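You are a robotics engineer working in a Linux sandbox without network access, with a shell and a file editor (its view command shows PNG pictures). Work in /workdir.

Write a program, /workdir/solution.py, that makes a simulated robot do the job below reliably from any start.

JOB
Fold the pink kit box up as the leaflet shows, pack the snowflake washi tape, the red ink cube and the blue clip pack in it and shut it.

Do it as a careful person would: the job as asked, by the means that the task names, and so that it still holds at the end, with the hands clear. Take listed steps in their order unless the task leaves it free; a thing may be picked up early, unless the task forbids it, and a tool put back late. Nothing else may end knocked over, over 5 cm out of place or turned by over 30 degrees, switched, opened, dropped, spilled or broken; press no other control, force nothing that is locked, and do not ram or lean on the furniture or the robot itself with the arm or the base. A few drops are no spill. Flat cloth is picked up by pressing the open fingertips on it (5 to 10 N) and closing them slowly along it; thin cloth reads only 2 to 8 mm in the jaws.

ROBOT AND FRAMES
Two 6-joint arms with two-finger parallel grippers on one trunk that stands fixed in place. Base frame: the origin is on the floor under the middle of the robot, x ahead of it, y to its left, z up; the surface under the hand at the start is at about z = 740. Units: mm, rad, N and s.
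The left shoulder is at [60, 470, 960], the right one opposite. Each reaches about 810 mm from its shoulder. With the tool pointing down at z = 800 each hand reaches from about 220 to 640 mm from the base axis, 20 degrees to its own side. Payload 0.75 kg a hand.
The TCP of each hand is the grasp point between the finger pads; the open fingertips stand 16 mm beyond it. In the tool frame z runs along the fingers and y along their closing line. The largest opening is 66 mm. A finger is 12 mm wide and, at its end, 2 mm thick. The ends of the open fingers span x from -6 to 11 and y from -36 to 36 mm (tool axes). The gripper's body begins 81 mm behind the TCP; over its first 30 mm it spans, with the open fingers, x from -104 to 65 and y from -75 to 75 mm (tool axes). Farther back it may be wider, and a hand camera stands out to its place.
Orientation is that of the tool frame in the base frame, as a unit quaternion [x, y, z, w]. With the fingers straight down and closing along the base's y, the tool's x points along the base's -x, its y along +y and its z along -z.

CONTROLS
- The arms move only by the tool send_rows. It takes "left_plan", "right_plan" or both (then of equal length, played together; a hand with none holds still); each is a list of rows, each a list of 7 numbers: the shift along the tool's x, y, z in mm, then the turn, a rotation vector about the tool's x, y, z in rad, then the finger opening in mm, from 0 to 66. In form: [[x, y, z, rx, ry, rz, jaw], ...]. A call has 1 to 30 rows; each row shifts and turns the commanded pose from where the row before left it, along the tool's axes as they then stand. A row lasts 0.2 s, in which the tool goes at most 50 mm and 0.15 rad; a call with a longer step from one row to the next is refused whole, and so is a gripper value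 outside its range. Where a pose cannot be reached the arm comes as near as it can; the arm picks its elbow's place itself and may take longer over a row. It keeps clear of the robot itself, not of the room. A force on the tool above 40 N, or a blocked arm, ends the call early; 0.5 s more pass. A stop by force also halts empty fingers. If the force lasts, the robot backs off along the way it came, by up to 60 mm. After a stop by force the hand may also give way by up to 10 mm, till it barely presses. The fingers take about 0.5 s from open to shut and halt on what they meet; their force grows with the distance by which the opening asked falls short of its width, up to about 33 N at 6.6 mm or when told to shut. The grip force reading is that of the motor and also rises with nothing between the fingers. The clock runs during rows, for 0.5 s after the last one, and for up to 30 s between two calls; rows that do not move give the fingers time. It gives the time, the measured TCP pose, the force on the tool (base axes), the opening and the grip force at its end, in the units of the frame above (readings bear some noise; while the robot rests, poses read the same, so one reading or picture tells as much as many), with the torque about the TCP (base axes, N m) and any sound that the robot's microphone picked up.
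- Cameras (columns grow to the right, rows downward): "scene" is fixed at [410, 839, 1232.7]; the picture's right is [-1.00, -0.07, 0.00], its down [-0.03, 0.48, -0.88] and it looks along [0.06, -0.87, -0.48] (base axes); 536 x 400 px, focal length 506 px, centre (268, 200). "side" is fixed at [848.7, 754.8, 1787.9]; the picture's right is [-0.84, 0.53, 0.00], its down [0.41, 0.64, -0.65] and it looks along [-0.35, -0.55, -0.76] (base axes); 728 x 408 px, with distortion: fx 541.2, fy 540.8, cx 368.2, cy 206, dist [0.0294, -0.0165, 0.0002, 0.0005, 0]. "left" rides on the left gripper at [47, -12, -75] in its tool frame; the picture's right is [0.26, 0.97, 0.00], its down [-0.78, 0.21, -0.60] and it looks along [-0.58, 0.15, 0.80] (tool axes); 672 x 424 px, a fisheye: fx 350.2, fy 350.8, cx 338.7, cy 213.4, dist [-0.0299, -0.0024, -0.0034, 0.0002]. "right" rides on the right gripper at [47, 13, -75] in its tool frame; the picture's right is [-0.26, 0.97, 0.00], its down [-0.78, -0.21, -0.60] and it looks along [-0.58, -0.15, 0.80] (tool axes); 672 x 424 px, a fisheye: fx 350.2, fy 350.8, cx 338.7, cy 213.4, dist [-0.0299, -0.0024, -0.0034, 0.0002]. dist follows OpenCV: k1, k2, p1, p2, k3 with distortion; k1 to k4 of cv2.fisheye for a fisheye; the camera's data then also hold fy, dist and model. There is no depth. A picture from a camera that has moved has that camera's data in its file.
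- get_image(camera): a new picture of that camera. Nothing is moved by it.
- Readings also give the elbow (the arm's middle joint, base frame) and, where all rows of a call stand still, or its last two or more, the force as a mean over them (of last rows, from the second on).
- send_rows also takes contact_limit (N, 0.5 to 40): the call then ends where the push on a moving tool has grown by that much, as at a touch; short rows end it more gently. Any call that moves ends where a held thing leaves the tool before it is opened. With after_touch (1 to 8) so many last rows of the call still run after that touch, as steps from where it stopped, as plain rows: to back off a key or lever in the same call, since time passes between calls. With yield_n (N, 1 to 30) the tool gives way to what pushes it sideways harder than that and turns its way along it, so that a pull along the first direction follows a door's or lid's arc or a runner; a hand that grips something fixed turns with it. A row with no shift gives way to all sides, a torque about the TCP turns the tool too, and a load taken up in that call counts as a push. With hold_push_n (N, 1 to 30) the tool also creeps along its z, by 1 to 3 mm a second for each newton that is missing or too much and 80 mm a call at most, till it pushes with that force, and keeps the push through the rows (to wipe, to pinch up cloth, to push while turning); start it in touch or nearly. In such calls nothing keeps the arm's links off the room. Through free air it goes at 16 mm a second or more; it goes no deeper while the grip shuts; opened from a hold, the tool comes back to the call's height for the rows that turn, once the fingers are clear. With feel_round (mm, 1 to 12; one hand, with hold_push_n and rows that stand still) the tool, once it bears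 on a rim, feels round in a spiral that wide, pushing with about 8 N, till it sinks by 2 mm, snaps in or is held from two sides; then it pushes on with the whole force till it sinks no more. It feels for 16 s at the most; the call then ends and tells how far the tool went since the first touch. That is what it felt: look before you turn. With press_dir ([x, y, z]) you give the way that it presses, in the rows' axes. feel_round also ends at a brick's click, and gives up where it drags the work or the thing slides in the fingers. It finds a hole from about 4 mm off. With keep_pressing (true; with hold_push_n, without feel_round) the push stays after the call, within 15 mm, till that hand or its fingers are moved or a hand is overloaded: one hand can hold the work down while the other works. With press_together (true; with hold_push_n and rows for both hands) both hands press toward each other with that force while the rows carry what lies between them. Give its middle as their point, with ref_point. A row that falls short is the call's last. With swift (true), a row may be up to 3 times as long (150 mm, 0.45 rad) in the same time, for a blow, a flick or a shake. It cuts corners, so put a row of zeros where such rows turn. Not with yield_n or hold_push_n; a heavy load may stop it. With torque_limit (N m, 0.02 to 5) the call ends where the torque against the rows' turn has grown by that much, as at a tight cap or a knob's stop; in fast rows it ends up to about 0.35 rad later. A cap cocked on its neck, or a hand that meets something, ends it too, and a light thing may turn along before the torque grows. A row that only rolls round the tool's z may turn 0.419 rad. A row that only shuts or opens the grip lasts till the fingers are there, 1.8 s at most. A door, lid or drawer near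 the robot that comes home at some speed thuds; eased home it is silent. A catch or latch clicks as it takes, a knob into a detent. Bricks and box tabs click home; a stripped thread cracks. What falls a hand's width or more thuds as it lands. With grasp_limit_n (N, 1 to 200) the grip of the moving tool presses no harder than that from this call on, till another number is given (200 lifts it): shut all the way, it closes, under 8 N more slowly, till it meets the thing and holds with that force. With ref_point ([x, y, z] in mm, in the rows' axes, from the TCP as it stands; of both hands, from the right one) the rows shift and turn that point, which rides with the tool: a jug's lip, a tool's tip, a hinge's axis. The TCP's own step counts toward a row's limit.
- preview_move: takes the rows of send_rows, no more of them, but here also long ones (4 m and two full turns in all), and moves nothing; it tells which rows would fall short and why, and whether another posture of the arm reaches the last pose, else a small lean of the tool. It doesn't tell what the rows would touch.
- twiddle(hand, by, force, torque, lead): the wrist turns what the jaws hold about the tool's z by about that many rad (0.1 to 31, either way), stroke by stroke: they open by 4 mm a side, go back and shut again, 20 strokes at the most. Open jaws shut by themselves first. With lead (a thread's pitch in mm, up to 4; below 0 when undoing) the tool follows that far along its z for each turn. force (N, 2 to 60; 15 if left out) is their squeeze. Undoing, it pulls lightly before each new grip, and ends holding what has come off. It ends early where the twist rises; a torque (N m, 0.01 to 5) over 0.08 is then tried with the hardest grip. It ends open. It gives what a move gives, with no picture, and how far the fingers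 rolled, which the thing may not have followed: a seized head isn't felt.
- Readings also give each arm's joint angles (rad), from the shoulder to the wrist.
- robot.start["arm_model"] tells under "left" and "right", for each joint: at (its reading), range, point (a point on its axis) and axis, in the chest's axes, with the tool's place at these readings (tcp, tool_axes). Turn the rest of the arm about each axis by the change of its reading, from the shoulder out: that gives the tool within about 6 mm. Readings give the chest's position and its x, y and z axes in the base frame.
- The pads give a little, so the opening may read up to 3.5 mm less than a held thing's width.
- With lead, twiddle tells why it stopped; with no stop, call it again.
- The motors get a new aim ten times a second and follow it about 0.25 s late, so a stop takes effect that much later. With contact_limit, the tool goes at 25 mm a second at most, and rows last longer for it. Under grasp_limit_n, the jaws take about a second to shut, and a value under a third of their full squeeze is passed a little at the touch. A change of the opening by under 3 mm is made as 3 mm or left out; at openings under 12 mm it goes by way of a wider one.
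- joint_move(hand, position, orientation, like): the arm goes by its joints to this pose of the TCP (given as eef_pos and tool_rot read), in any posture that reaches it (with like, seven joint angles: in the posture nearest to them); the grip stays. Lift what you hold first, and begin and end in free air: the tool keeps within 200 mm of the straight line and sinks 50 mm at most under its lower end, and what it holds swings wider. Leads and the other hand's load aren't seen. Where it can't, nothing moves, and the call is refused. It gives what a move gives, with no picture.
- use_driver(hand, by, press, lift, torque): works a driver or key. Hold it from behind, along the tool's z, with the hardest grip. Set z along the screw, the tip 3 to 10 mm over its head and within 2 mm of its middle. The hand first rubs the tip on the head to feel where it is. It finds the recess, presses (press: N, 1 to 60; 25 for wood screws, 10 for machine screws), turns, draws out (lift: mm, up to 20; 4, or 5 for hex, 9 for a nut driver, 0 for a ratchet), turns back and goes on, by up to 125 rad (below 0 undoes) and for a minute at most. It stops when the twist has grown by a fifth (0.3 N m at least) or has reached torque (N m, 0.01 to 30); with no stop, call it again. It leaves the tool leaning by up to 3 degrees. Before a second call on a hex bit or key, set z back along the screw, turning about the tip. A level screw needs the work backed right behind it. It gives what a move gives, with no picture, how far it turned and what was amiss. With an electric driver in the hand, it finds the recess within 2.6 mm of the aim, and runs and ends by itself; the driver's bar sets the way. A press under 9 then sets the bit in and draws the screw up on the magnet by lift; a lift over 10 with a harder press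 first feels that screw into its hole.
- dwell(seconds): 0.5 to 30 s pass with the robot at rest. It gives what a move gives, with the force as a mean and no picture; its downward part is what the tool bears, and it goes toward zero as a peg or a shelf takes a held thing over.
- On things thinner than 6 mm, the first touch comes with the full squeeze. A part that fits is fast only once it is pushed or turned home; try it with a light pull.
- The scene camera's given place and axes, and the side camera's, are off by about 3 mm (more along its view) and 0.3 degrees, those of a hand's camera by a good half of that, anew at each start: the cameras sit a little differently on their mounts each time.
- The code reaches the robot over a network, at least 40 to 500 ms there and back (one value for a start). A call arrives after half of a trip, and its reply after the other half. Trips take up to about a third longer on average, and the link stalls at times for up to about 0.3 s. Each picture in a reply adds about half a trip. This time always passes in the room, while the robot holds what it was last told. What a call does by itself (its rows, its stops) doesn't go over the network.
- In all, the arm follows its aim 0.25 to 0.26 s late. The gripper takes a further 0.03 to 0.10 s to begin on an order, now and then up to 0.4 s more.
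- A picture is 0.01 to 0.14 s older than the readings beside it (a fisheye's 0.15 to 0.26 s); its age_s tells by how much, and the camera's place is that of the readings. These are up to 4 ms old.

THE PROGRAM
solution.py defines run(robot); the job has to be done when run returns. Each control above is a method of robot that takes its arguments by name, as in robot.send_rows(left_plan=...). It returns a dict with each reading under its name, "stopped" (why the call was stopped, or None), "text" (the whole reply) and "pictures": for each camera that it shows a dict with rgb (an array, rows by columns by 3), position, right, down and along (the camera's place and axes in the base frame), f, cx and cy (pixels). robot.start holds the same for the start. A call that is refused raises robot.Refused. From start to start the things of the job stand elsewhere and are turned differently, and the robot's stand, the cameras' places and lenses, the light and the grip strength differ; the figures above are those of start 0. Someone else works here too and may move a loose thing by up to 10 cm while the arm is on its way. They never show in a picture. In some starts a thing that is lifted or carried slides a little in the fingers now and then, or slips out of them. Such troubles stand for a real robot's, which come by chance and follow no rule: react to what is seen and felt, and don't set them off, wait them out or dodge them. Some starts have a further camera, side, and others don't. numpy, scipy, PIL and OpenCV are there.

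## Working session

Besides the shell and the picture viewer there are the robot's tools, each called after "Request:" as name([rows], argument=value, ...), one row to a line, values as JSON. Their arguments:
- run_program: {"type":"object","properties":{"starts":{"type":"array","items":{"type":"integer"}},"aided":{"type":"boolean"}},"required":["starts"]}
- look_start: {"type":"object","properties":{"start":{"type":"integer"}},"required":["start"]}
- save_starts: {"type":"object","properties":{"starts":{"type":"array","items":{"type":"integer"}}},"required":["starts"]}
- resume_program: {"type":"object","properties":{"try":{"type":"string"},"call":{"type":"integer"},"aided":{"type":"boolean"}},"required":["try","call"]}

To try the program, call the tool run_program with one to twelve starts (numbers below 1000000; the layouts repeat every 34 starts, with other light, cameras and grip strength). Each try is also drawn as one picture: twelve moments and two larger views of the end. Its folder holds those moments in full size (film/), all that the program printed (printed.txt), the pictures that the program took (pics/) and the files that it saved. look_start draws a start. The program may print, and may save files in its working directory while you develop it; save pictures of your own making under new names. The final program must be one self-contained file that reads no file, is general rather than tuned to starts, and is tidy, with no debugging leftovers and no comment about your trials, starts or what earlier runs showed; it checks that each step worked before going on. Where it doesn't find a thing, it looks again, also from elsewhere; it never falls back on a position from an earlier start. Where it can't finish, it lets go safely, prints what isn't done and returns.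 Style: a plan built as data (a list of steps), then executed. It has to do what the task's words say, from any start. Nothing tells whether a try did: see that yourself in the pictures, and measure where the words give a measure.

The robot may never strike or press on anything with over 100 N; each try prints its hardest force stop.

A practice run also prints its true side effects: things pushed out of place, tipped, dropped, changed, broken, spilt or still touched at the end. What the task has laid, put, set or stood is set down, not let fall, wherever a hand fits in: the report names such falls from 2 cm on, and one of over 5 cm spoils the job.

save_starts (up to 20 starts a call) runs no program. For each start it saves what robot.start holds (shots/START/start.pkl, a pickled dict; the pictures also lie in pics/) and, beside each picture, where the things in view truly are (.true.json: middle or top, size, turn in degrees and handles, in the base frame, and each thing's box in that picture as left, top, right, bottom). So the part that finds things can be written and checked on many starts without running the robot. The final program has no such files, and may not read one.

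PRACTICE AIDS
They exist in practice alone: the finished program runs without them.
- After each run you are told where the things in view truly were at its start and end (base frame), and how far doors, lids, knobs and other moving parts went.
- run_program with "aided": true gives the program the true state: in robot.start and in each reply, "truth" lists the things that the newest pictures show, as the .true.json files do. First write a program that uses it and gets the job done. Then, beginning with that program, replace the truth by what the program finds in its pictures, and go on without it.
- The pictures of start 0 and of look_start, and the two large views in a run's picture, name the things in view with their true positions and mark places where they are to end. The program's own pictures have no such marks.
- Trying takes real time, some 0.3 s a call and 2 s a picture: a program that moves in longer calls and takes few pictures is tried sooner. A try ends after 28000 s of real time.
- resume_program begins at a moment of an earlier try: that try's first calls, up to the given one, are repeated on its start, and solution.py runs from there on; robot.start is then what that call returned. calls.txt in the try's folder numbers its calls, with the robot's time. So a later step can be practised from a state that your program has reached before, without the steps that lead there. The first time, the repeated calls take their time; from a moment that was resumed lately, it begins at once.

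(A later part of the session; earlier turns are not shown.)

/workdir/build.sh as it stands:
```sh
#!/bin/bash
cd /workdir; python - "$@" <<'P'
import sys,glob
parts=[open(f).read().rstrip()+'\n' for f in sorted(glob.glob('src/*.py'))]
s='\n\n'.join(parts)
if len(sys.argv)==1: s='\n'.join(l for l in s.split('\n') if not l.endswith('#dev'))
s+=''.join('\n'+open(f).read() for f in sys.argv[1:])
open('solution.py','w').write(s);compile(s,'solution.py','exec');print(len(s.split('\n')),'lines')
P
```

```bash
cd /workdir && cat src/g_pack.py; sed -n 285,335p src/f_skills.py
```

```text
# ---------------------------------------------------------------- The goods and their board

STOWAGE = np.array([(-69, -51), (69, 59)])
GRIP_HEIGHT, CARRY_HEIGHT, STROKE = 6.0, 70.0, 190.0


class Worker(Folder):
    """What the hands can do with the goods and their board."""

    def __init__(self, robot):
        super().__init__(robot)
        self.board_home = None

    def get_ready(self):
        """Brings the arms to known poses, finds the box, and learns the arms' offsets by looking at it."""
        for hand in ("right", "left"):
            self.jump(hand, PARKED[hand])
        self.find_box(reach=330)
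        self.calibrate_arms()
        self.farthest = max(card_points(self.belief.frames()), key=lambda point: point[0])

    def calibrate_arms(self):
        for hand in HANDS:
            self.calibrate(hand)

    def riding(self):
        """The goods that lie on the board."""
        return [name for name in GOODS if name in self.things and self.floor_under(self.things[name]) > TABLE + CARD]

    def note(self, name, place):
        for good in self.riding() if name == BOARD else ():
            self.things[good] = self.things[good] + (place - self.things[BOARD]) * [1, 1, 0]
        self.things[name] = place

    def spot(self, view, name, span):
        """Looks in a view for a thing round its last known place, and notes where it is if it shows well."""
        place, size = self.things.get(name, np.array([400.0, -100.0, 0.0])), 2 if name == BOARD else 1
        for span, step in ((span if name in self.things else 400, 4 * size), (24 * size, size)):
            floor = TABLE if name == BOARD else self.floor_under(place)
            place, score = match_thing(view, THINGS[name], floor, place, span, step)
        seen = score > (0.33 if view.camera in HANDS else 0.2)
        self.quality = score  #dev
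        if seen:
            self.note(name, place)
        return seen

    def look_over(self, name, target, distance, lean):
        """Looks for a thing from above a point with the right hand's camera."""
        self.go("left", PARKED["left"])
        view = self.take_view("right", np.array([*target[:2], TABLE]), distance, (lean, lean + 18))
        seen = view is not None and self.spot(view, name, 160)
        for other in GOODS if seen and name == BOARD else ():
            if other not in self.packed:
                self.spot(view, other, 80)
        return seen

    def locate(self, name):
        """Finds a thing: near its last known place, else where the fixed cameras show it, else all over the table."""
        distance = 260 if name == BOARD else 150
        near_by = lambda: any(self.look_over(name, self.things[name], distance, lean) for lean in (0, 25))
        if name in self.things and near_by():
            return
        self.park()
        if any(self.spot(self.picture(camera), name, 400) and near_by() for camera in self.fixed_cameras):
            return
        last = self.things.pop(name, None)
        for target in [self.at(0, 0, 0), (400, -100), (400, -320), (300, -200), (500, -200), (400, 80)]:
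            if self.look_over(name, target, 260, 10) and near_by():
                return
        if last is not None:
            self.things[name] = last
        raise Trouble(f"the {name} is not to be seen")

    def locate_all(self):
        """Finds the board and the goods that are still to be packed."""
        self.locate(BOARD)
        for name in GOODS:
            if name not in self.things and name not in self.packed:
                self.locate(name)

    def board_outline(self, place):
        return THINGS[BOARD].outline(place, TABLE)

    def bare_board_under(self, way):
        """Looks from just above a pose whether the fingertips would land on bare board."""
        self.go("left", PARKED["left"])
        self.go("right", way.moved(-80 * way.R[:, 2], jaw=WIDE))
        view = self.picture("right")
        pixels = view.project(way.p + np.mgrid[-9:10:3, -9:10:3, :1].T[0])
        return view.sample(THINGS[BOARD].tint(*view.ratios).astype(np.float32), pixels).mean() > 0.7

    def slide_board(self, shift):
        """Presses on a free part of the board near its middle and slides it one stroke with all that lies on it.
        The fingertips creep on the wood, so the stroke is brisk and they get room ahead."""
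        place, riding, board = self.things[BOARD], self.riding(), THINGS[BOARD]
        shift = np.array([*shift, 0]) * min(1, STROKE / np.linalg.norm(shift))
        spots = np.array([(x, y, 0) for x in np.linspace(-42, 42, 7) for y in np.linspace(-60, 60, 9)]) @ rz(place[2]).T
        spots += [*place[:2], TABLE + board.size[2]]
        creep = np.linspace(0, 0.3, 4)
        tracks = spots[:, None] + creep[:, None] * shift
        gaps = [50 * creep - THINGS[name].margin(self.things[name], tracks) for name in riding]
        free = np.minimum(np.min(gaps + [2 * board.margin(place, tracks)], (0, 2)), 28)
        start = spots[(free - np.linalg.norm(tracks[:, 1, :2] - place[:2], axis=1) / 8).argmax()]
        spare, path = self.plan_drag("right", start, start + shift, 19, riding)
        if spare < -12:
            raise Trouble("there is no room to slide the board")
        if self.bare_board_under(path[0]):
            self.drag("right", path, speed=200)
            self.note(BOARD, place + shift)
        self.locate(BOARD)

    def clear_board(self):
        """Slides the board out of the room that folding takes."""
        self.locate_all()
        if self.board_home is None:
            self.board_home = self.things[BOARD].copy()
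        for _ in range(7):
            beyond = self.board_outline(self.things[BOARD])[:, 1].max() - BOARD_LINE
            if beyond < -4:
                return
            self.slide_board([0, -beyond - 18])
        raise Trouble("the board would not slide aside")

    def push_box_clear(self):
        """Pushes the shut box by its front wall till it is out of the board's way."""
        for _ in range(4):
            short = self.board_outline(self.board_home)[:, 1].max() + 10 - card_points(self.belief.frames())[:, 1].min()
            if short < 0:
                return
            crease, shift = Crease("back wall").placed(self.belief.frames()), (short + 12) * np.array([0.0, 1.0, 0.0])
            ways = [replace(crease.from_front(self.at(0, -72, 24), pitch=pitch), jaw=WIDE)
                    for pitch in (34, 42, 52, 62)]
            paths = [[way.moved(share * shift) for share in np.linspace(0, 1, 4)] for way in ways]
            path = max(paths, key=lambda path: room("right", path, NOTHING))
            self.go("right", path[0].moved(-25 * crease.out + 50 * UP))
            self.move("right", path[0].moved(-25 * crease.out), free=True)
            self.move("right", *path, speed=50)
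            self.move("right", path[-1].moved(-25 * crease.out), path[-1].moved(-25 * crease.out + 60 * UP), free=True)
            self.belief.expect_place(self.belief.place + shift, 10)
            if not self.survey("right", self.at(0, -30, 40)):
                self.find_box()
        raise Trouble("the box would not slide out of the board's way")

    def return_board(self):
        self.locate(BOARD)
        for _ in range(7):
            shift = (self.board_home - self.things[BOARD])[:2]
            if np.linalg.norm(shift) < 20:
                return
            self.slide_board(shift)
        raise Trouble("the board would not slide back")

    def stowed(self, name):
        outline = self.in_box_frame(THINGS[name].outline(self.things[name], 0))
        return ((outline > STOWAGE[0]) & (outline < STOWAGE[1])).all()

    def gripping(self, place, floor, tilt, jaw):
        """The fingers astride a good, closing along the first axis of its place."""
        R = tool_axes(-UP, rz(place[2])[:, 0]) @ ry(np.radians(tilt))
        return Way(np.array([*place[:2], floor + GRIP_HEIGHT]) + 4 * R[:, 2] * abs(sin(tilt)), R, jaw)

    def over(self, way):
        return way.moved((TABLE + CARRY_HEIGHT - way.p[2]) * UP)

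    def setting(self, name, flip, tilt, width):
        return self.gripping(self.slot(name) + [0, 0, (flip - 1) * np.pi / 2], TABLE + CARD, tilt, width + 7)

    def plan_packing(self, name):
        """The turn of the hand on a good, its opening, and its flip and tilt in the box, that leave most room."""
        thing, place, card, plans = THINGS[name], self.things[name], self.card([name]), []
        width = thing.size[0]
        for spin in np.radians(np.arange(0, 360, 30 if thing.round else 90 if width == thing.size[1] else 180)):
            for tilt in (0, -14, 14):
                take = self.gripping(place + [0, 0, spin], self.floor_under(place), tilt, width)
                closing = lambda jaw: [replace(take, jaw=part) for part in np.linspace(width, jaw, 5)]
                spare, jaw = max((min(room("right", closing(jaw), card), 8) + (jaw - width) / 8, jaw)
                                 for jaw in (min(WIDE, width + 26), width + 16, width + 9))
                for flip in (1, -1):
                    put = self.setting(name, flip, tilt, width)
                    route = [self.over(take).toward(self.over(put), share) for share in np.linspace(0, 1, 6)]
                    rest = min(room("right", [put] + route, card), 8)
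                    effort = abs(tilt) / 4 + np.linalg.norm(rotvec(take.R.T @ put.R))
                    plans.append((spare + rest - effort, spin, jaw, flip, tilt))
        spare, *plan = max(plans)
        print('   plan', round(spare), np.round(plan, 1))  #dev
        if spare < -25:
            raise Trouble(f"the {name} is out of reach")
        return plan

    def look_at_grip(self, name, way):
        """Looks for a good in the attitude of gripping it, from a little aside, where its top does not glare."""
        self.go("right", self.over(way).moved(16 * UP + 25 * way.R[:, 0], jaw=WIDE))
        if not self.spot(self.picture("right"), name, 48):
            self.locate(name)

    def pick(self, name):
        """Takes a good once a look from just above shows it where it was thought to be."""
        for _ in range(4):
            (spin, jaw, flip, tilt), before = self.plan_packing(name), self.things[name]
            take = lambda place: self.gripping(place + [0, 0, spin], self.floor_under(place), tilt, jaw)
            self.look_at_grip(name, take(before))
            place = self.things[name]
            period = np.pi / 2 if THINGS[name].size[0] == THINGS[name].size[1] else np.pi
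            place[2] -= period * np.round((place[2] - before[2]) / period)
            if np.linalg.norm((place - before)[:2]) < 10 and abs(place[2] - before[2]) < 0.25:
                break
        way = take(place)
        self.go("right", self.over(way))
        self.move("right", way.moved(25 * UP), way.moved(4 * UP), way, speed=60, free=True)
        self.taken_from = way
        del self.things[name]
        self.move("right", *[way.moved(0, jaw=0)] * 6, grasp_limit_n=13)
        self.move("right", self.over(way).moved(0, jaw=0), speed=80)
        return flip, tilt

    def check_load(self, name):
        if self.arms["right"].opening < 12:
            self.things[name], self.taken_from = np.array([*self.arms["right"].aim.p[:2], 0.0]), None
            raise Trouble(f"the {name} is not in the fingers")

    def lower(self, way):
        """Lowers what the right hand holds, and tells whether it came all the way down."""
        shut = way.moved(0, jaw=0)
        self.move("right", self.over(shut), shut.moved(15 * UP), speed=70)
        self.move("right", shut, speed=25)
        return self.arms["right"].pose[0][2] < way.p[2] + 10

    def let_go(self, way):
        self.move("right", way, way, way, grasp_limit_n=200)
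        self.taken_from = None
        self.move("right", way.moved(25 * UP), self.over(way), speed=70)

    def box_below(self):
        """Looks past what the right hand holds, from higher up if need be, whether the box is where it was."""
        before, way = self.belief.place, self.arms["right"].aim
        self.belief.loosen_place(3)
        for lift in (0, 35, 70):
            if lift:
                self.move("right", way.moved(lift * unit(UP - [0, 0.5, 0])), speed=80)
            view, (tips, R) = self.picture("right"), self.arms["right"].pose
            view.hide(tips + np.array([(x, y, z) for x in (-32, 32) for y in (-28, 28) for z in (-18, 10)]) @ R.T)
            if self.belief.update(view):
                return self.off_station(before) < 15
        return False

    def pack(self, name):
        """Moves a good to its slot in the box and looks that it lies clear of where the wings and the flap will go."""
        self.locate_all()
        flip, tilt = self.pick(name)
        put = lambda: self.setting(name, flip, tilt, self.arms["right"].opening + 1)
        self.check_load(name)
        self.move("right", self.over(put()).moved(0, jaw=0), speed=110)
        self.check_load(name)
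        if not self.box_below():
            raise Trouble("the box is not where it was")
        self.check_load(name)
        way = put()
        if not self.lower(way):
            raise Trouble(f"the {name} does not come down on the box's floor")
        self.let_go(way)
        self.things[name] = self.slot(name)
        self.look_at_grip(name, way)
        if not self.stowed(name):
            raise Trouble(f"the {name} does not lie in its slot")
        self.packed.append(name)
        del self.things[name]

    def back_off(self):
        """Sets down what is carried, lets go of the card and takes both hands away."""
        if self.taken_from is not None:
            way, back = self.arms["right"].aim, self.taken_from
            self.move("right", way.moved(max(0.0, TABLE + CARRY_HEIGHT - way.p[2]) * UP))
            self.lower(back)
            self.let_go(back)
        for hand in sorted(HANDS, key=lambda hand: -self.arms[hand].aim.push[2]):
            way = self.arms[hand].aim
            if way.p[2] < TABLE + 60 or hand_distance(way, self.card()) < 40:
                way = way.moved(0, jaw=way.jaw if way.push[2] < -5 else max(way.jaw, 26))
                retreat = [way.moved(far * unit(UP * 0.5 - way.R[:, 2])) for far in (20, 45, 70)]
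                self.move(hand, way, way, *[way for way in retreat if strain(hand, [way]) < 0.15], speed=60, free=True)
        self.park()
            way = next((way for way in ways if room(hand, [way], self.card(), [self.arms[OTHER[hand]].aim]) > 3), None)
            if way:
                self.go(hand, way)
                yield self.picture(hand)

    def calibrate(self, hand):
        """Looks at the box from several sides, which shows the offsets of the arm's joints."""
        if sum(map(self.belief.update, self.views_round(hand, self.near_part(hand)))) < 2:
            raise Trouble(f"the {hand} hand's camera does not show the box")

    def tell_folds(self, hand, guesses):
        """Looks from several sides which of some states of folding the box is in."""
        target = (self.at(0, 0, 30) + np.mean([self.hinge(name) for name in guesses[0]], 0)) / 2
        views = list(self.views_round(hand, target, 180))
        score = lambda guess: sum(self.belief.try_guess(view, guess)[0] for view in views)
        self.belief.expect_folds(max(guesses, key=score), 12)
        for view in views:
            self.belief.update(view)

    def plan_drag(self, hand, start, end, force, riding=()):
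        """The room that a hand has to slide something, with the goods that ride on it, and its poses on the way."""
        card, fixed = self.card(), self.card(riding if riding else HINGES)
        paths = [(lean, [touching(p, R, -force * UP) for p in np.linspace(start, end, 5)])
                 for lean, R in attitudes((0, 15, 30, 42))]
        wrist = lambda path: 100 * (min(inverse(hand, way.p, way.R)[4] for way in path) - 0.42)
        spare = lambda path: min(room(hand, path[:1], card), room(hand, path, fixed), wrist(path))
        return max(((spare(path) - lean / 4, path) for lean, path in paths), key=lambda pair: pair[0])

    def drag(self, hand, path, speed=60):
        """Presses shut fingertips on something flat and slides it along the table."""
        arm, way = self.arms[hand], unit(path[-1].p - path[0].p)
        height, pull = self.press_down(hand, path[0]), path[0].push + 0.5 * np.linalg.norm(path[0].push) * way
        self.move(hand, replace(arm.aim, push=pull), speed=60)
        for share in np.linspace(0, 1, 2 + int(np.linalg.norm(path[-1].p - path[0].p) / 70))[1:]:
            self.move(hand, path[0].toward(path[-1], share).moved(6 * way + height * UP, push=pull), speed=speed)
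            height += np.clip((arm.pose[0] - arm.aim.p)[2], -3, 3)
        self.move(hand, replace(arm.aim, push=path[0].push), speed=60)
        self.rise(hand)

    def take_view(self, hand, target, distance=140.0, leans=(0, 20, 40)):
        """A picture of a place by a hand's camera, from the roomiest side; none if no side has room."""
        card, others, now = self.card(), [self.arms[OTHER[hand]].aim], self.arms[hand].aim
        ways = [(self.view_from(target, R, distance), lean) for lean, R in attitudes(leans, 45)]
        effort = lambda way: np.linalg.norm(rotvec(now.R.T @ way.R))
        score = lambda way, lean: min(room(hand, [way], card, others), 12) - lean / 10 - effort(way)
        way, lean = max(ways, key=lambda pair: score(*pair))
        if score(way, lean) < -20:
            return None
        self.go(hand, way)
        return self.picture(hand)
```

```bash
cd /workdir && cat src/h_plan.py; cat eff.py; cat x9.py
```

```text
# ---------------------------------------------------------------- The plan

# Places of the box's base at which both arms have room for a step.
FAR, NEAR, HIGH = np.array([354.0, 14.0, 0.04]), np.array([424.0, 36.0, 0.11]), np.array([338.0, 62.0, 0.03])


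@dataclass
class Step:
    """What to do, where the box has to lie for it, and the folds whose sum must then have reached an angle; the
    steps that it needs, the states that trouble may leave, and whether a look alone cannot tell that it is done."""
    what: str
    skill: Callable
    arguments: tuple = ()
    station: np.ndarray = None
    folds: tuple = ()
    least: float = 0.0
    tries: int = 6
    needs: tuple = ()
    guesses: list = None
    felt: bool = False


EARS = ["left back ear", "right back ear", "left front ear", "right front ear"]
TOP, BACK = ("wall top", "inner wall"), ("back wall", "lid")
# Spots of the base on which one hand may hold the blank down while the other folds a wall.
LEFT_HOLDS, RIGHT_HOLDS = [(14, 0), (30, 0), (48, 0)], [(-14, 0), (-30, 0), (-48, 0)]
FRONT_HOLDS, BACK_HOLDS = [(0, 20), (0, 34), (0, 48)], [(0, 0), (0, -20)]

START_LEFT = Step("start the left side", Worker.start_side, ("left",), FAR, ("left side",), 5, tries=8)
START_RIGHT = Step("start the right side", Worker.start_side, ("right",), NEAR, ("right side",), 5, tries=8)
START_FRONT = Step("start the front wall", Worker.start_front_wall, (), FAR, ("front wall",), 4)
START_BACK = Step("start the back wall", Worker.lift_edge, (Crease("back wall"), 209.5, 7, 28, BACK_HOLDS),
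                  FAR, BACK, 3, tries=8)
LID_FOLDS = (*[Step(f"fold the {wing}", Worker.fold_wing, (wing,), HIGH, (wing,), 85) for wing in WINGS],
             Step("fold the lid flap", Worker.fold_flap, (106,), HIGH, ("lid flap",), 40))

PLAN = [
    Step("find the box", Worker.get_ready),
    Step("slide the board aside", Worker.clear_board),
    Step("bring the box between the arms", Worker.calibrate_arms, (), FAR),
    START_LEFT,
    START_RIGHT,
    Step("fold the left side up", Worker.fold_up, ("left side", 47.3, 150, LEFT_HOLDS),
         NEAR, ("left side",), 75, needs=(START_LEFT,)),
    Step("fold the right side up", Worker.fold_up, ("right side", 47.3, 150, RIGHT_HOLDS),
         FAR, ("right side",), 75, needs=(START_RIGHT,)),
    *[Step(f"fold the {ear} in", Worker.fold_ear, (ear,), FAR, (ear,), 78) for ear in EARS],
    START_FRONT,
    Step("fold the front wall up", Worker.fold_up, ("front wall", 98.2, 92, FRONT_HOLDS),
         FAR, ("front wall",), 30, needs=(START_FRONT,)),
    Step("crease the wall top", Worker.crease_wall_top, (), FAR, TOP, 35),
    Step("roll the inner wall over", Worker.roll_over, (), FAR, TOP, 170, guesses=UNROLLED + [LOCKED], felt=True),
    START_BACK,
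    Step("raise the back wall", Worker.fold_up, ("back wall", 209.5, 102, BACK_HOLDS),
         FAR, BACK, 38, needs=(START_BACK,)),
    Step("fold the back wall up", Worker.stand_back_wall, (), FAR, BACK, 65),
    *LID_FOLDS,
    *[Step(f"pack the {name}", Worker.pack, (name,), FAR, tries=8) for name in GOODS],
    Step("shut the lid", Worker.shut_lid, (), HIGH, BACK, 170, needs=LID_FOLDS, guesses=[SHUT] + SPRUNG, felt=True),
    Step("push the box out of the board's way", Worker.push_box_clear),
    Step("slide the board back", Worker.return_board),
]


def carry_out(worker, step):
    """Tries a step till it has worked; after trouble the hands back off and the box is looked for anew."""
    folded = lambda: sum(worker.belief.angles[name] for name in step.folds) >= step.least
    guesses = step.guesses or [{name: angle} for name in step.folds[:1] for angle in (0, 30, 60, 85)]
    troubled = False
    for attempt in range(step.tries):
        try:
            if troubled:
                worker.back_off()
                bent = {name: worker.belief.angles[name] for fold in step.folds for name in lineage(fold)}
                worker.find_box([bent] + guesses if worker.folding else [{}])
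            troubled = worker.folding = False
            if step.folds and not step.felt and folded():
                return True
            if not all(carry_out(worker, earlier) for earlier in step.needs):
                return False
            if step.station is not None and worker.off_station(step.station) > (13 if attempt else 22):
                worker.bring_box(step.station)
            step.skill(worker, *step.arguments)
            worker.folding = False
            if folded():
                return True
        except (Trouble, np.linalg.LinAlgError, worker.robot.Refused) as trouble:
            print(f"While trying to {step.what}: {trouble}")
            troubled = True
    return False


def run(robot):
    worker, left = Worker(robot), list(PLAN)
    while left and carry_out(worker, left[0]):
        left.pop(0)
    for _ in range(3):
        try:
            worker.back_off()
            break
        except (Trouble, robot.Refused) as trouble:
            print(f"While taking the hands away: {trouble}")
    print("Not done: " + "; ".join(step.what for step in left) if left else "The box is folded, packed and shut.")
import glob,re,sys,numpy as np
for f in sorted(glob.glob(f'/workdir/runs/{sys.argv[1]}_start*/log.txt')):
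    step=None;last=None;P=[];out={1:[],26:[]};Fz=[]
    for l in open(f):
        m=re.match(r'== (\d+) ',l)
        if m: step=int(m[1]);last=None;P=[]
        if step not in out: continue
        if l.startswith('While'): out[step].append(l.strip()[:90])
        if ' drag:' in l: P.append(np.array(re.search(r'@(\S+)',l)[1].split(','),float));Fz.append(float(re.search(r' F (\S+)',l)[1].split(',')[2]))
        if 'spot' in l and 'board' in l:
            m=re.search(r'\[(-?\d+), (-?\d+), 744\]',l)
            if m:
                p=np.array([m[1],m[2]],float)
                if P and last is not None: out[step].append(f"{np.linalg.norm(p-last):.0f}/{np.linalg.norm((P[-1]-P[0])[:2]):.0f}")
                last=p;P=[]
    print(f.split('/')[3],' '.join(out[1]),'|',' '.join(out[26]),'Fz',min(Fz,default=0),max(Fz,default=0))
def run(robot):
    b=begin(robot)
    for i in (0,1,26): carry_out(b,PLAN[i])
    b.back_off()
```

```bash
cd /workdir && ./build.sh && awk 'length>120' solution.py | wc -l; grep -c '#dev' solution.py; grep -n 'truth\|open(' solution.py; cp -r src src_058
```

```text
2082 lines
0
0
```

Request:
run_program(starts=[111,112,113,114,115,116,117,118,119,120,121,122])

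```text
start 111: the program ran to its end; ended at 1280 s after 614 calls; force stops 0; side effects: none; picture: runs/058_start111/film.png
truly, at the start (base frame, mm): pink kit box middle [387.0, 214.0, 741.0], turned -103.0 degrees; snowflake washi tape middle [306.0, -140.0, 757.0], turned 156.0 degrees; pink kit box inside top [388.0, 214.0, 743.0], turned -103.0 degrees; red ink cube middle [351.0, -75.0, 757.0], turned -36.0 degrees; blue clip pack middle [414.0, -27.0, 757.0], turned -50.0 degrees; pink kit box left back ear middle [496.0, 291.0, 741.0], turned to 0.0 degrees (shut 90.0, open 0.0); pink kit box left side middle [409.0, 312.0, 741.0], turned to -0.0 degrees (shut 90.0, open 0.0); pink kit box back wall middle [474.0, 194.0, 741.0], turned to -0.0 degrees (shut 90.0, open 0.0); pink kit box left lid wing middle [580.0, 261.0, 741.0], turned to 0.0 degrees (shut 90.0, open 0.0); pink kit box left front ear middle [319.0, 332.0, 741.0], turned to -0.0 degrees (shut 90.0, open 0.0); goods board middle [357.0, -80.0, 744.0], turned -44.0 degrees; pink kit box lid middle [557.0, 174.0, 741.0], turned to -0.0 degrees (shut 90.0, open 0.0); pink kit box front wall middle [299.0, 234.0, 741.0], turned to -0.0 degrees (shut 90.0, open 0.0); pink kit box wall top middle [272.0, 240.0, 741.0], turned to -0.0 degrees (shut 90.0, open 0.0); pink kit box right back ear middle [451.0, 96.0, 741.0], turned to 0.0 degrees (shut 90.0, open 0.0); pink kit box right side middle [364.0, 116.0, 741.0], turned to -0.0 degrees (shut 90.0, open 0.0)
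truly, at the end (base frame, mm): pink kit box middle [340.0, 136.0, 741.0], turned 2.0 degrees; snowflake washi tape middle [307.0, 140.0, 752.0], turned 156.0 degrees; pink kit box inside top [340.0, 138.0, 743.0], turned 2.0 degrees; red ink cube middle [360.0, 175.0, 752.0], turned 2.0 degrees; blue clip pack middle [364.0, 124.0, 752.0], turned 2.0 degrees; pink kit box back wall middle [338.0, 204.0, 765.0], turned to 87.3 degrees (shut 90.0, open 0.0); pink kit box right back ear middle [388.0, 201.0, 765.0], turned to 89.4 degrees (shut 90.0, open 0.0); pink kit box lid middle [340.0, 143.0, 788.0], turned to 93.1 degrees (shut 90.0, open 0.0); pink kit box left lid wing middle [268.0, 138.0, 770.0], turned to 90.4 degrees (shut 90.0, open 0.0); pink kit box left side middle [263.0, 134.0, 765.0], turned to 89.3 degrees (shut 90.0, open 0.0); pink kit box right lid wing middle [411.0, 142.0, 770.0], turned to 90.7 degrees (shut 90.0, open 0.0); pink kit box right side middle [417.0, 138.0, 765.0], turned to 89.3 degrees (shut 90.0, open 0.0); pink kit box wall top middle [342.0, 72.0, 789.0], turned to 86.7 degrees (shut 90.0, open 0.0); pink kit box lid flap middle [341.0, 81.0, 769.0], turned to 86.5 degrees (shut 90.0, open 0.0); pink kit box inner wall middle [341.0, 76.0, 766.0], turned to 92.4 degrees (shut 90.0, open 0.0); pink kit box front wall middle [342.0, 69.0, 765.0], turned to 89.4 degrees (shut 90.0, open 0.0)
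truly, parts that move: pink kit box left back ear turns from 90 (shut) to 0 (open) degrees: 0 at the start, -19.2 to 146 on the way, 89.4 at the end; pink kit box left side turns from 90 (shut) to 0 (open) degrees: -0 at the start, -0 to 143 on the way, 89.3 at the end; pink kit box back wall turns from 90 (shut) to 0 (open) degrees: -0 at the start, -3.2 to 90.6 on the way, 87.3 at the end; pink kit box left lid wing turns from 90 (shut) to 0 (open) degrees: 0 at the start, 0 to 155.4 on the way, 90.4 at the end; pink kit box left front ear turns from 90 (shut) to 0 (open) degrees: -0 at the start, -19.3 to 146.1 on the way, 89.6 at the end; pink kit box lid turns from 90 (shut) to 0 (open) degrees: -0 at the start, -0 to 93.1 on the way, 93.1 at the end; pink kit box front wall turns from 90 (shut) to 0 (open) degrees: -0 at the start, -1.4 to 90.9 on the way, 89.4 at the end; pink kit box wall top turns from 90 (shut) to 0 (open) degrees: -0 at the start, -1.3 to 92.5 on the way, 86.7 at the end
The box is folded, packed and shut.

start 112: the program ran to its end; ended at 1375 s after 650 calls; force stops 0; side effects: none; picture: runs/058_start112/film.png
truly, at the start (base frame, mm): pink kit box middle [388.0, 211.0, 741.0], turned -100.0 degrees; snowflake washi tape middle [359.0, -75.0, 757.0], turned 36.0 degrees; pink kit box inside top [390.0, 211.0, 743.0], turned -100.0 degrees; red ink cube middle [393.0, -147.0, 757.0], turned -156.0 degrees; blue clip pack middle [403.0, -225.0, 757.0], turned -170.0 degrees; goods board middle [385.0, -149.0, 744.0], turned -164.0 degrees; pink kit box right front ear middle [280.0, 129.0, 741.0], turned to -0.0 degrees (shut 90.0, open 0.0); pink kit box right side middle [371.0, 112.0, 741.0],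 turned to -0.0 degrees (shut 90.0, open 0.0); pink kit box front wall middle [300.0, 227.0, 741.0], turned to -0.0 degrees (shut 90.0, open 0.0); pink kit box wall top middle [273.0, 231.0, 741.0], turned to -0.0 degrees (shut 90.0, open 0.0); pink kit box inner wall middle [247.0, 236.0, 741.0], turned to 0.0 degrees (shut 90.0, open 0.0); pink kit box right back ear middle [459.0, 97.0, 741.0], turned to 0.0 degrees (shut 90.0, open 0.0); pink kit box back wall middle [477.0, 195.0, 741.0], turned to -0.0 degrees (shut 90.0, open 0.0); pink kit box left front ear middle [315.0, 326.0, 741.0], turned to -0.0 degrees (shut 90.0, open 0.0); pink kit box left side middle [406.0, 310.0, 741.0], turned to -0.0 degrees (shut 90.0, open 0.0); pink kit box left back ear middle [494.0, 294.0, 741.0], turned to 0.0 degrees (shut 90.0, open 0.0)
truly, at the end (base frame, mm): pink kit box middle [338.0, 77.0, 741.0], turned 1.0 degrees; snowflake washi tape middle [303.0, 77.0, 752.0], turned 42.0 degrees; pink kit box inside top [338.0, 79.0, 743.0], turned 1.0 degrees; red ink cube middle [361.0, 109.0, 752.0], turned -178.0 degrees; blue clip pack middle [364.0, 64.0, 752.0], turned -178.0 degrees; pink kit box back wall middle [336.0, 145.0, 765.0], turned to 87.3 degrees (shut 90.0, open 0.0); pink kit box left back ear middle [286.0, 139.0, 765.0], turned to 89.4 degrees (shut 90.0, open 0.0); goods board middle [382.0, -155.0, 744.0], turned -158.0 degrees; pink kit box right back ear middle [387.0, 142.0, 765.0], turned to 89.4 degrees (shut 90.0, open 0.0); pink kit box lid middle [338.0, 84.0, 789.0], turned to 92.4 degrees (shut 90.0, open 0.0); pink kit box left lid wing middle [266.0, 79.0, 771.0], turned to 90.1 degrees (shut 90.0, open 0.0); pink kit box left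 side middle [261.0, 75.0, 765.0], turned to 89.4 degrees (shut 90.0, open 0.0); pink kit box right lid wing middle [410.0, 83.0, 771.0], turned to 90.4 degrees (shut 90.0, open 0.0); pink kit box right side middle [415.0, 79.0, 765.0], turned to 89.3 degrees (shut 90.0, open 0.0)
truly, parts that move: pink kit box right front ear turns from 90 (shut) to 0 (open) degrees: -0 at the start, -4.7 to 144.6 on the way, 89.6 at the end; pink kit box right side turns from 90 (shut) to 0 (open) degrees: -0 at the start, -0.1 to 136.8 on the way, 89.3 at the end; pink kit box front wall turns from 90 (shut) to 0 (open) degrees: -0 at the start, -4.9 to 91.1 on the way, 89.4 at the end; pink kit box wall top turns from 90 (shut) to 0 (open) degrees: -0 at the start, -1.1 to 95.3 on the way, 90.6 at the end; pink kit box inner wall turns from 90 (shut) to 0 (open) degrees: 0 at the start, -0.7 to 106.4 on the way, 88.6 at the end; pink kit box right back ear turns from 90 (shut) to 0 (open) degrees: 0 at the start, -4.7 to 145.2 on the way, 89.4 at the end; pink kit box back wall turns from 90 (shut) to 0 (open) degrees: -0 at the start, -2.5 to 90.6 on the way, 87.3 at the end; pink kit box left front ear turns from 90 (shut) to 0 (open) degrees: -0 at the start, -19.8 to 146 on the way, 89.6 at the end
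The box is folded, packed and shut.

start 113: the program ran to its end; ended at 1306 s after 559 calls; force stops 0; side effects: none; picture: runs/058_start113/film.png
truly, at the start (base frame, mm): pink kit box middle [384.0, 164.0, 741.0], turned -56.0 degrees; snowflake washi tape middle [371.0, -228.0, 757.0], turned -163.0 degrees; pink kit box inside top [386.0, 165.0, 743.0], turned -56.0 degrees; red ink cube middle [362.0, -150.0, 757.0], turned 5.0 degrees; blue clip pack middle [378.0, -73.0, 757.0], turned -9.0 degrees; pink kit box front wall middle [309.0, 114.0, 741.0], turned to -0.0 degrees (shut 90.0, open 0.0); pink kit box wall top middle [287.0, 99.0, 741.0], turned to -0.0 degrees (shut 90.0, open 0.0); pink kit box left front ear middle [252.0, 196.0, 741.0], turned to -0.0 degrees (shut 90.0, open 0.0); pink kit box inner wall middle [265.0, 84.0, 741.0], turned to 0.0 degrees (shut 90.0, open 0.0); pink kit box left side middle [328.0, 247.0, 741.0], turned to -0.0 degrees (shut 90.0, open 0.0); pink kit box right front ear middle [363.0, 29.0, 741.0], turned to -0.0 degrees (shut 90.0, open 0.0); pink kit box right side middle [440.0, 80.0, 741.0], turned to -0.0 degrees (shut 90.0, open 0.0); pink kit box back wall middle [459.0, 214.0, 741.0], turned to -0.0 degrees (shut 90.0, open 0.0); goods board middle [370.0, -150.0, 744.0], turned -3.0 degrees; pink kit box left back ear middle [403.0, 297.0, 741.0], turned to 0.0 degrees (shut 90.0, open 0.0); pink kit box right back ear middle [514.0, 130.0, 741.0], turned to 0.0 degrees (shut 90.0, open 0.0)
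truly, at the end (base frame, mm): pink kit box middle [334.0, 58.0, 741.0], turned 1.0 degrees; pink kit box inside top [334.0, 60.0, 743.0], turned 1.0 degrees; red ink cube middle [358.0, 89.0, 752.0], turned 2.0 degrees; blue clip pack middle [364.0, 45.0, 752.0], turned 0.0 degrees; goods board middle [365.0, -152.0, 744.0], turned -9.0 degrees; pink kit box back wall middle [333.0, 126.0, 765.0], turned to 87.2 degrees (shut 90.0, open 0.0); pink kit box left back ear middle [283.0, 121.0, 765.0], turned to 89.4 degrees (shut 90.0, open 0.0); pink kit box right back ear middle [384.0, 122.0, 765.0], turned to 89.4 degrees (shut 90.0, open 0.0); pink kit box lid middle [334.0, 65.0, 789.0], turned to 92.0 degrees (shut 90.0, open 0.0); pink kit box left lid wing middle [263.0, 61.0, 772.0], turned to 90.8 degrees (shut 90.0, open 0.0); pink kit box left side middle [258.0, 57.0, 765.0], turned to 89.3 degrees (shut 90.0, open 0.0); pink kit box right lid wing middle [406.0, 63.0, 772.0], turned to 91.6 degrees (shut 90.0, open 0.0); pink kit box right side middle [411.0, 59.0, 765.0], turned to 89.2 degrees (shut 90.0, open 0.0); pink kit box wall top middle [336.0, -6.0, 789.0], turned to 89.1 degrees (shut 90.0, open 0.0)
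truly, parts that move: pink kit box front wall turns from 90 (shut) to 0 (open) degrees: -0 at the start, -2.7 to 90.6 on the way, 89.4 at the end; pink kit box wall top turns from 90 (shut) to 0 (open) degrees: -0 at the start, -0.8 to 93 on the way, 89.1 at the end; pink kit box left front ear turns from 90 (shut) to 0 (open) degrees: -0 at the start, -21 to 146 on the way, 89.6 at the end; pink kit box inner wall turns from 90 (shut) to 0 (open) degrees: 0 at the start, -0.3 to 110.2 on the way, 90 at the end; pink kit box left side turns from 90 (shut) to 0 (open) degrees: -0 at the start, -0 to 143.6 on the way, 89.3 at the end; pink kit box right front ear turns from 90 (shut) to 0 (open) degrees: -0 at the start, -5.7 to 146.6 on the way, 89.6 at the end; pink kit box right side turns from 90 (shut) to 0 (open) degrees: -0 at the start, -0 to 137.3 on the way, 89.2 at the end; pink kit box back wall turns from 90 (shut) to 0 (open) degrees: -0 at the start, -2.4 to 90.6 on the way, 87.2 at the end
The box is folded, packed and shut.

start 114: the program ran to its end; ended at 1346 s after 603 calls; force stops 0; side effects: none; picture: runs/058_start114/film.png
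truly, at the start (base frame, mm): pink kit box middle [406.0, 151.0, 741.0], turned -40.0 degrees; snowflake washi tape middle [481.0, -84.0, 757.0], turned -29.0 degrees; pink kit box inside top [407.0, 152.0, 743.0], turned -40.0 degrees; red ink cube middle [430.0, -144.0, 757.0], turned 139.0 degrees; blue clip pack middle [363.0, -186.0, 757.0], turned 125.0 degrees; pink kit box left front ear middle [270.0, 144.0, 741.0], turned to -0.0 degrees (shut 90.0, open 0.0); goods board middle [425.0, -138.0, 744.0], turned 131.0 degrees; pink kit box wall top middle [331.0, 61.0, 741.0], turned to -0.0 degrees (shut 90.0, open 0.0); pink kit box inner wall middle [314.0, 40.0, 741.0], turned to 0.0 degrees (shut 90.0, open 0.0); pink kit box front wall middle [348.0, 81.0, 741.0], turned to -0.0 degrees (shut 90.0, open 0.0); pink kit box left side middle [329.0, 215.0, 741.0], turned to -0.0 degrees (shut 90.0, open 0.0); pink kit box right front ear middle [423.0, 16.0, 741.0], turned to -0.0 degrees (shut 90.0, open 0.0); pink kit box right side middle [483.0, 87.0, 741.0], turned to -0.0 degrees (shut 90.0, open 0.0); pink kit box left back ear middle [386.0, 284.0, 741.0], turned to 0.0 degrees (shut 90.0, open 0.0); pink kit box back wall middle [463.0, 220.0, 741.0], turned to -0.0 degrees (shut 90.0, open 0.0); pink kit box right back ear middle [540.0, 156.0, 741.0], turned to 0.0 degrees (shut 90.0, open 0.0)
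truly, at the end (base frame, mm): pink kit box middle [331.0, 80.0, 741.0], turned 1.0 degrees; snowflake washi tape middle [297.0, 81.0, 752.0], turned -23.0 degrees; pink kit box inside top [331.0, 82.0, 743.0], turned 1.0 degrees; red ink cube middle [348.0, 111.0, 752.0], turned -178.0 degrees; blue clip pack middle [353.0, 65.0, 752.0], turned -179.0 degrees; pink kit box back wall middle [330.0, 148.0, 765.0], turned to 87.3 degrees (shut 90.0, open 0.0); pink kit box left back ear middle [280.0, 142.0, 765.0], turned to 89.4 degrees (shut 90.0, open 0.0); pink kit box right back ear middle [380.0, 145.0, 765.0], turned to 89.4 degrees (shut 90.0, open 0.0); pink kit box lid middle [331.0, 87.0, 788.0], turned to 93.3 degrees (shut 90.0, open 0.0); pink kit box left lid wing middle [260.0, 83.0, 770.0], turned to 90.5 degrees (shut 90.0, open 0.0); goods board middle [421.0, -128.0, 744.0], turned 137.0 degrees; pink kit box left side middle [255.0, 78.0, 765.0], turned to 89.4 degrees (shut 90.0, open 0.0); pink kit box right lid wing middle [403.0, 87.0, 770.0], turned to 91.1 degrees (shut 90.0, open 0.0); pink kit box right side middle [408.0, 82.0, 765.0], turned to 89.4 degrees (shut 90.0, open 0.0); pink kit box wall top middle [333.0, 17.0, 789.0], turned to 89.2 degrees (shut 90.0, open 0.0); pink kit box lid flap middle [333.0, 25.0, 768.0], turned to 86.3 degrees (shut 90.0, open 0.0)
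truly, parts that move: pink kit box left front ear turns from 90 (shut) to 0 (open) degrees: -0 at the start, -21.1 to 145.5 on the way, 89.6 at the end; pink kit box wall top turns from 90 (shut) to 0 (open) degrees: -0 at the start, -1 to 97.4 on the way, 89.2 at the end; pink kit box inner wall turns from 90 (shut) to 0 (open) degrees: 0 at the start, -0.6 to 110 on the way, 90 at the end; pink kit box front wall turns from 90 (shut) to 0 (open) degrees: -0 at the start, -1.5 to 91.1 on the way, 89.4 at the end; pink kit box left side turns from 90 (shut) to 0 (open) degrees: -0 at the start, -0 to 143.7 on the way, 89.4 at the end; pink kit box right front ear turns from 90 (shut) to 0 (open) degrees: -0 at the start, -6.4 to 145 on the way, 89.6 at the end; pink kit box right side turns from 90 (shut) to 0 (open) degrees: -0 at the start, -0 to 137.6 on the way, 89.4 at the end; pink kit box left back ear turns from 90 (shut) to 0 (open) degrees: 0 at the start, -21 to 145.8 on the way, 89.4 at the end
The box is folded, packed and shut.

start 115: the program ran to its end; ended at 1596 s after 670 calls; force stops 0; side effects: none; picture: runs/058_start115/film.png
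truly, at the start (base frame, mm): pink kit box middle [465.0, 305.0, 741.0], turned 142.0 degrees; snowflake washi tape middle [423.0, -175.0, 757.0], turned -167.0 degrees; pink kit box inside top [464.0, 304.0, 743.0], turned 142.0 degrees; red ink cube middle [420.0, -96.0, 757.0], turned 1.0 degrees; blue clip pack middle [441.0, -20.0, 757.0], turned -13.0 degrees; pink kit box lid middle [357.0, 167.0, 741.0], turned to -0.0 degrees (shut 90.0, open 0.0); pink kit box back wall middle [409.0, 234.0, 741.0], turned to -0.0 degrees (shut 90.0, open 0.0); pink kit box right lid wing middle [284.0, 220.0, 741.0], turned to 0.0 degrees (shut 90.0, open 0.0); pink kit box right back ear middle [331.0, 296.0, 741.0], turned to 0.0 degrees (shut 90.0, open 0.0); pink kit box left lid wing middle [426.0, 110.0, 741.0], turned to 0.0 degrees (shut 90.0, open 0.0); pink kit box lid flap middle [307.0, 104.0, 741.0], turned to 0.0 degrees (shut 90.0, open 0.0); pink kit box left back ear middle [488.0, 173.0, 741.0], turned to 0.0 degrees (shut 90.0, open 0.0); pink kit box right side middle [386.0, 367.0, 741.0], turned to -0.0 degrees (shut 90.0, open 0.0); pink kit box left side middle [544.0, 244.0, 741.0], turned to -0.0 degrees (shut 90.0, open 0.0); goods board middle [428.0, -97.0, 744.0], turned -7.0 degrees; pink kit box front wall middle [520.0, 376.0, 741.0], turned to -0.0 degrees (shut 90.0, open 0.0)
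truly, at the end (base frame, mm): pink kit box middle [343.0, 124.0, 741.0], turned 1.0 degrees; pink kit box inside top [343.0, 126.0, 743.0], turned 1.0 degrees; blue clip pack middle [369.0, 111.0, 752.0], turned 1.0 degrees; pink kit box back wall middle [342.0, 192.0, 765.0], turned to 87.3 degrees (shut 90.0, open 0.0); pink kit box left back ear middle [292.0, 187.0, 765.0], turned to 89.4 degrees (shut 90.0, open 0.0); pink kit box lid middle [343.0, 131.0, 788.0], turned to 93.4 degrees (shut 90.0, open 0.0); pink kit box left lid wing middle [272.0, 128.0, 770.0], turned to 90.7 degrees (shut 90.0, open 0.0); pink kit box left side middle [267.0, 123.0, 765.0], turned to 89.4 degrees (shut 90.0, open 0.0); pink kit box right side middle [420.0, 125.0, 765.0], turned to 89.4 degrees (shut 90.0, open 0.0); pink kit box wall top middle [344.0, 61.0, 788.0], turned to 90.9 degrees (shut 90.0, open 0.0); pink kit box lid flap middle [344.0, 69.0, 768.0], turned to 86.2 degrees (shut 90.0, open 0.0); pink kit box inner wall middle [344.0, 65.0, 765.0], turned to 88.2 degrees (shut 90.0, open 0.0); pink kit box left front ear middle [297.0, 60.0, 765.0], turned to 89.6 degrees (shut 90.0, open 0.0); pink kit box front wall middle [344.0, 58.0, 765.0], turned to 89.4 degrees (shut 90.0, open 0.0); goods board middle [424.0, -92.0, 744.0], turned -18.0 degrees
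truly, parts that move: pink kit box lid turns from 90 (shut) to 0 (open) degrees: -0 at the start, -0 to 93.4 on the way, 93.4 at the end; pink kit box back wall turns from 90 (shut) to 0 (open) degrees: -0 at the start, -3.3 to 90.6 on the way, 87.3 at the end; pink kit box right lid wing turns from 90 (shut) to 0 (open) degrees: 0 at the start, 0 to 156.2 on the way, 91.1 at the end; pink kit box right back ear turns from 90 (shut) to 0 (open) degrees: 0 at the start, -6.8 to 145.7 on the way, 89.4 at the end; pink kit box left lid wing turns from 90 (shut) to 0 (open) degrees: 0 at the start, 0 to 155.5 on the way, 90.7 at the end; pink kit box lid flap turns from 90 (shut) to 0 (open) degrees: 0 at the start, -16.2 to 114.2 on the way, 86.2 at the end; pink kit box left back ear turns from 90 (shut) to 0 (open) degrees: 0 at the start, -21.4 to 145.7 on the way, 89.4 at the end; pink kit box right side turns from 90 (shut) to 0 (open) degrees: -0 at the start, -0 to 137.8 on the way, 89.4 at the end
While trying to fold the right front ear in: there is no room for both hands
The box is folded, packed and shut.

start 116: the program ran to its end; ended at 1322 s after 597 calls; force stops 0; side effects: none; picture: runs/058_start116/film.png
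truly, at the start (base frame, mm): pink kit box middle [406.0, 180.0, 741.0], turned -28.0 degrees; snowflake washi tape middle [451.0, -68.0, 757.0], turned -65.0 degrees; pink kit box inside top [406.0, 181.0, 743.0], turned -28.0 degrees; red ink cube middle [374.0, -88.0, 757.0], turned 103.0 degrees; blue clip pack middle [296.0, -82.0, 757.0], turned 89.0 degrees; pink kit box left side middle [317.0, 227.0, 741.0], turned to -0.0 degrees (shut 90.0, open 0.0); pink kit box left back ear middle [360.0, 306.0, 741.0], turned to 0.0 degrees (shut 90.0, open 0.0); pink kit box back wall middle [448.0, 259.0, 741.0], turned to -0.0 degrees (shut 90.0, open 0.0); pink kit box front wall middle [363.0, 100.0, 741.0], turned to -0.0 degrees (shut 90.0, open 0.0); pink kit box left front ear middle [274.0, 146.0, 741.0], turned to -0.0 degrees (shut 90.0, open 0.0); pink kit box wall top middle [350.0, 77.0, 741.0], turned to -0.0 degrees (shut 90.0, open 0.0); pink kit box right side middle [494.0, 132.0, 741.0], turned to -0.0 degrees (shut 90.0, open 0.0); pink kit box inner wall middle [338.0, 53.0, 741.0], turned to 0.0 degrees (shut 90.0, open 0.0); pink kit box right back ear middle [536.0, 211.0, 741.0], turned to 0.0 degrees (shut 90.0, open 0.0); pink kit box right front ear middle [450.0, 51.0, 741.0], turned to -0.0 degrees (shut 90.0, open 0.0); pink kit box left lid wing middle [411.0, 379.0, 741.0], turned to 0.0 degrees (shut 90.0, open 0.0)
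truly, at the end (base frame, mm): pink kit box middle [344.0, 85.0, 741.0], turned 2.0 degrees; snowflake washi tape middle [310.0, 88.0, 752.0], turned -56.0 degrees; pink kit box inside top [343.0, 87.0, 743.0], turned 2.0 degrees; red ink cube middle [365.0, 116.0, 752.0], turned 92.0 degrees; blue clip pack middle [368.0, 74.0, 752.0], turned -178.0 degrees; pink kit box back wall middle [342.0, 153.0, 765.0], turned to 87.3 degrees (shut 90.0, open 0.0); pink kit box left back ear middle [291.0, 147.0, 765.0], turned to 89.4 degrees (shut 90.0, open 0.0); pink kit box right back ear middle [392.0, 150.0, 765.0], turned to 89.4 degrees (shut 90.0, open 0.0); pink kit box lid middle [343.0, 92.0, 788.0], turned to 93.0 degrees (shut 90.0, open 0.0); pink kit box left lid wing middle [271.0, 87.0, 771.0], turned to 90.1 degrees (shut 90.0, open 0.0); goods board middle [371.0, -100.0, 744.0], turned 104.0 degrees; pink kit box left side middle [267.0, 83.0, 765.0], turned to 89.3 degrees (shut 90.0, open 0.0); pink kit box right lid wing middle [415.0, 92.0, 771.0], turned to 90.3 degrees (shut 90.0, open 0.0); pink kit box right side middle [420.0, 87.0, 765.0], turned to 89.3 degrees (shut 90.0, open 0.0); pink kit box wall top middle [345.0, 22.0, 789.0], turned to 89.6 degrees (shut 90.0, open 0.0); pink kit box lid flap middle [345.0, 30.0, 769.0], turned to 86.5 degrees (shut 90.0, open 0.0)
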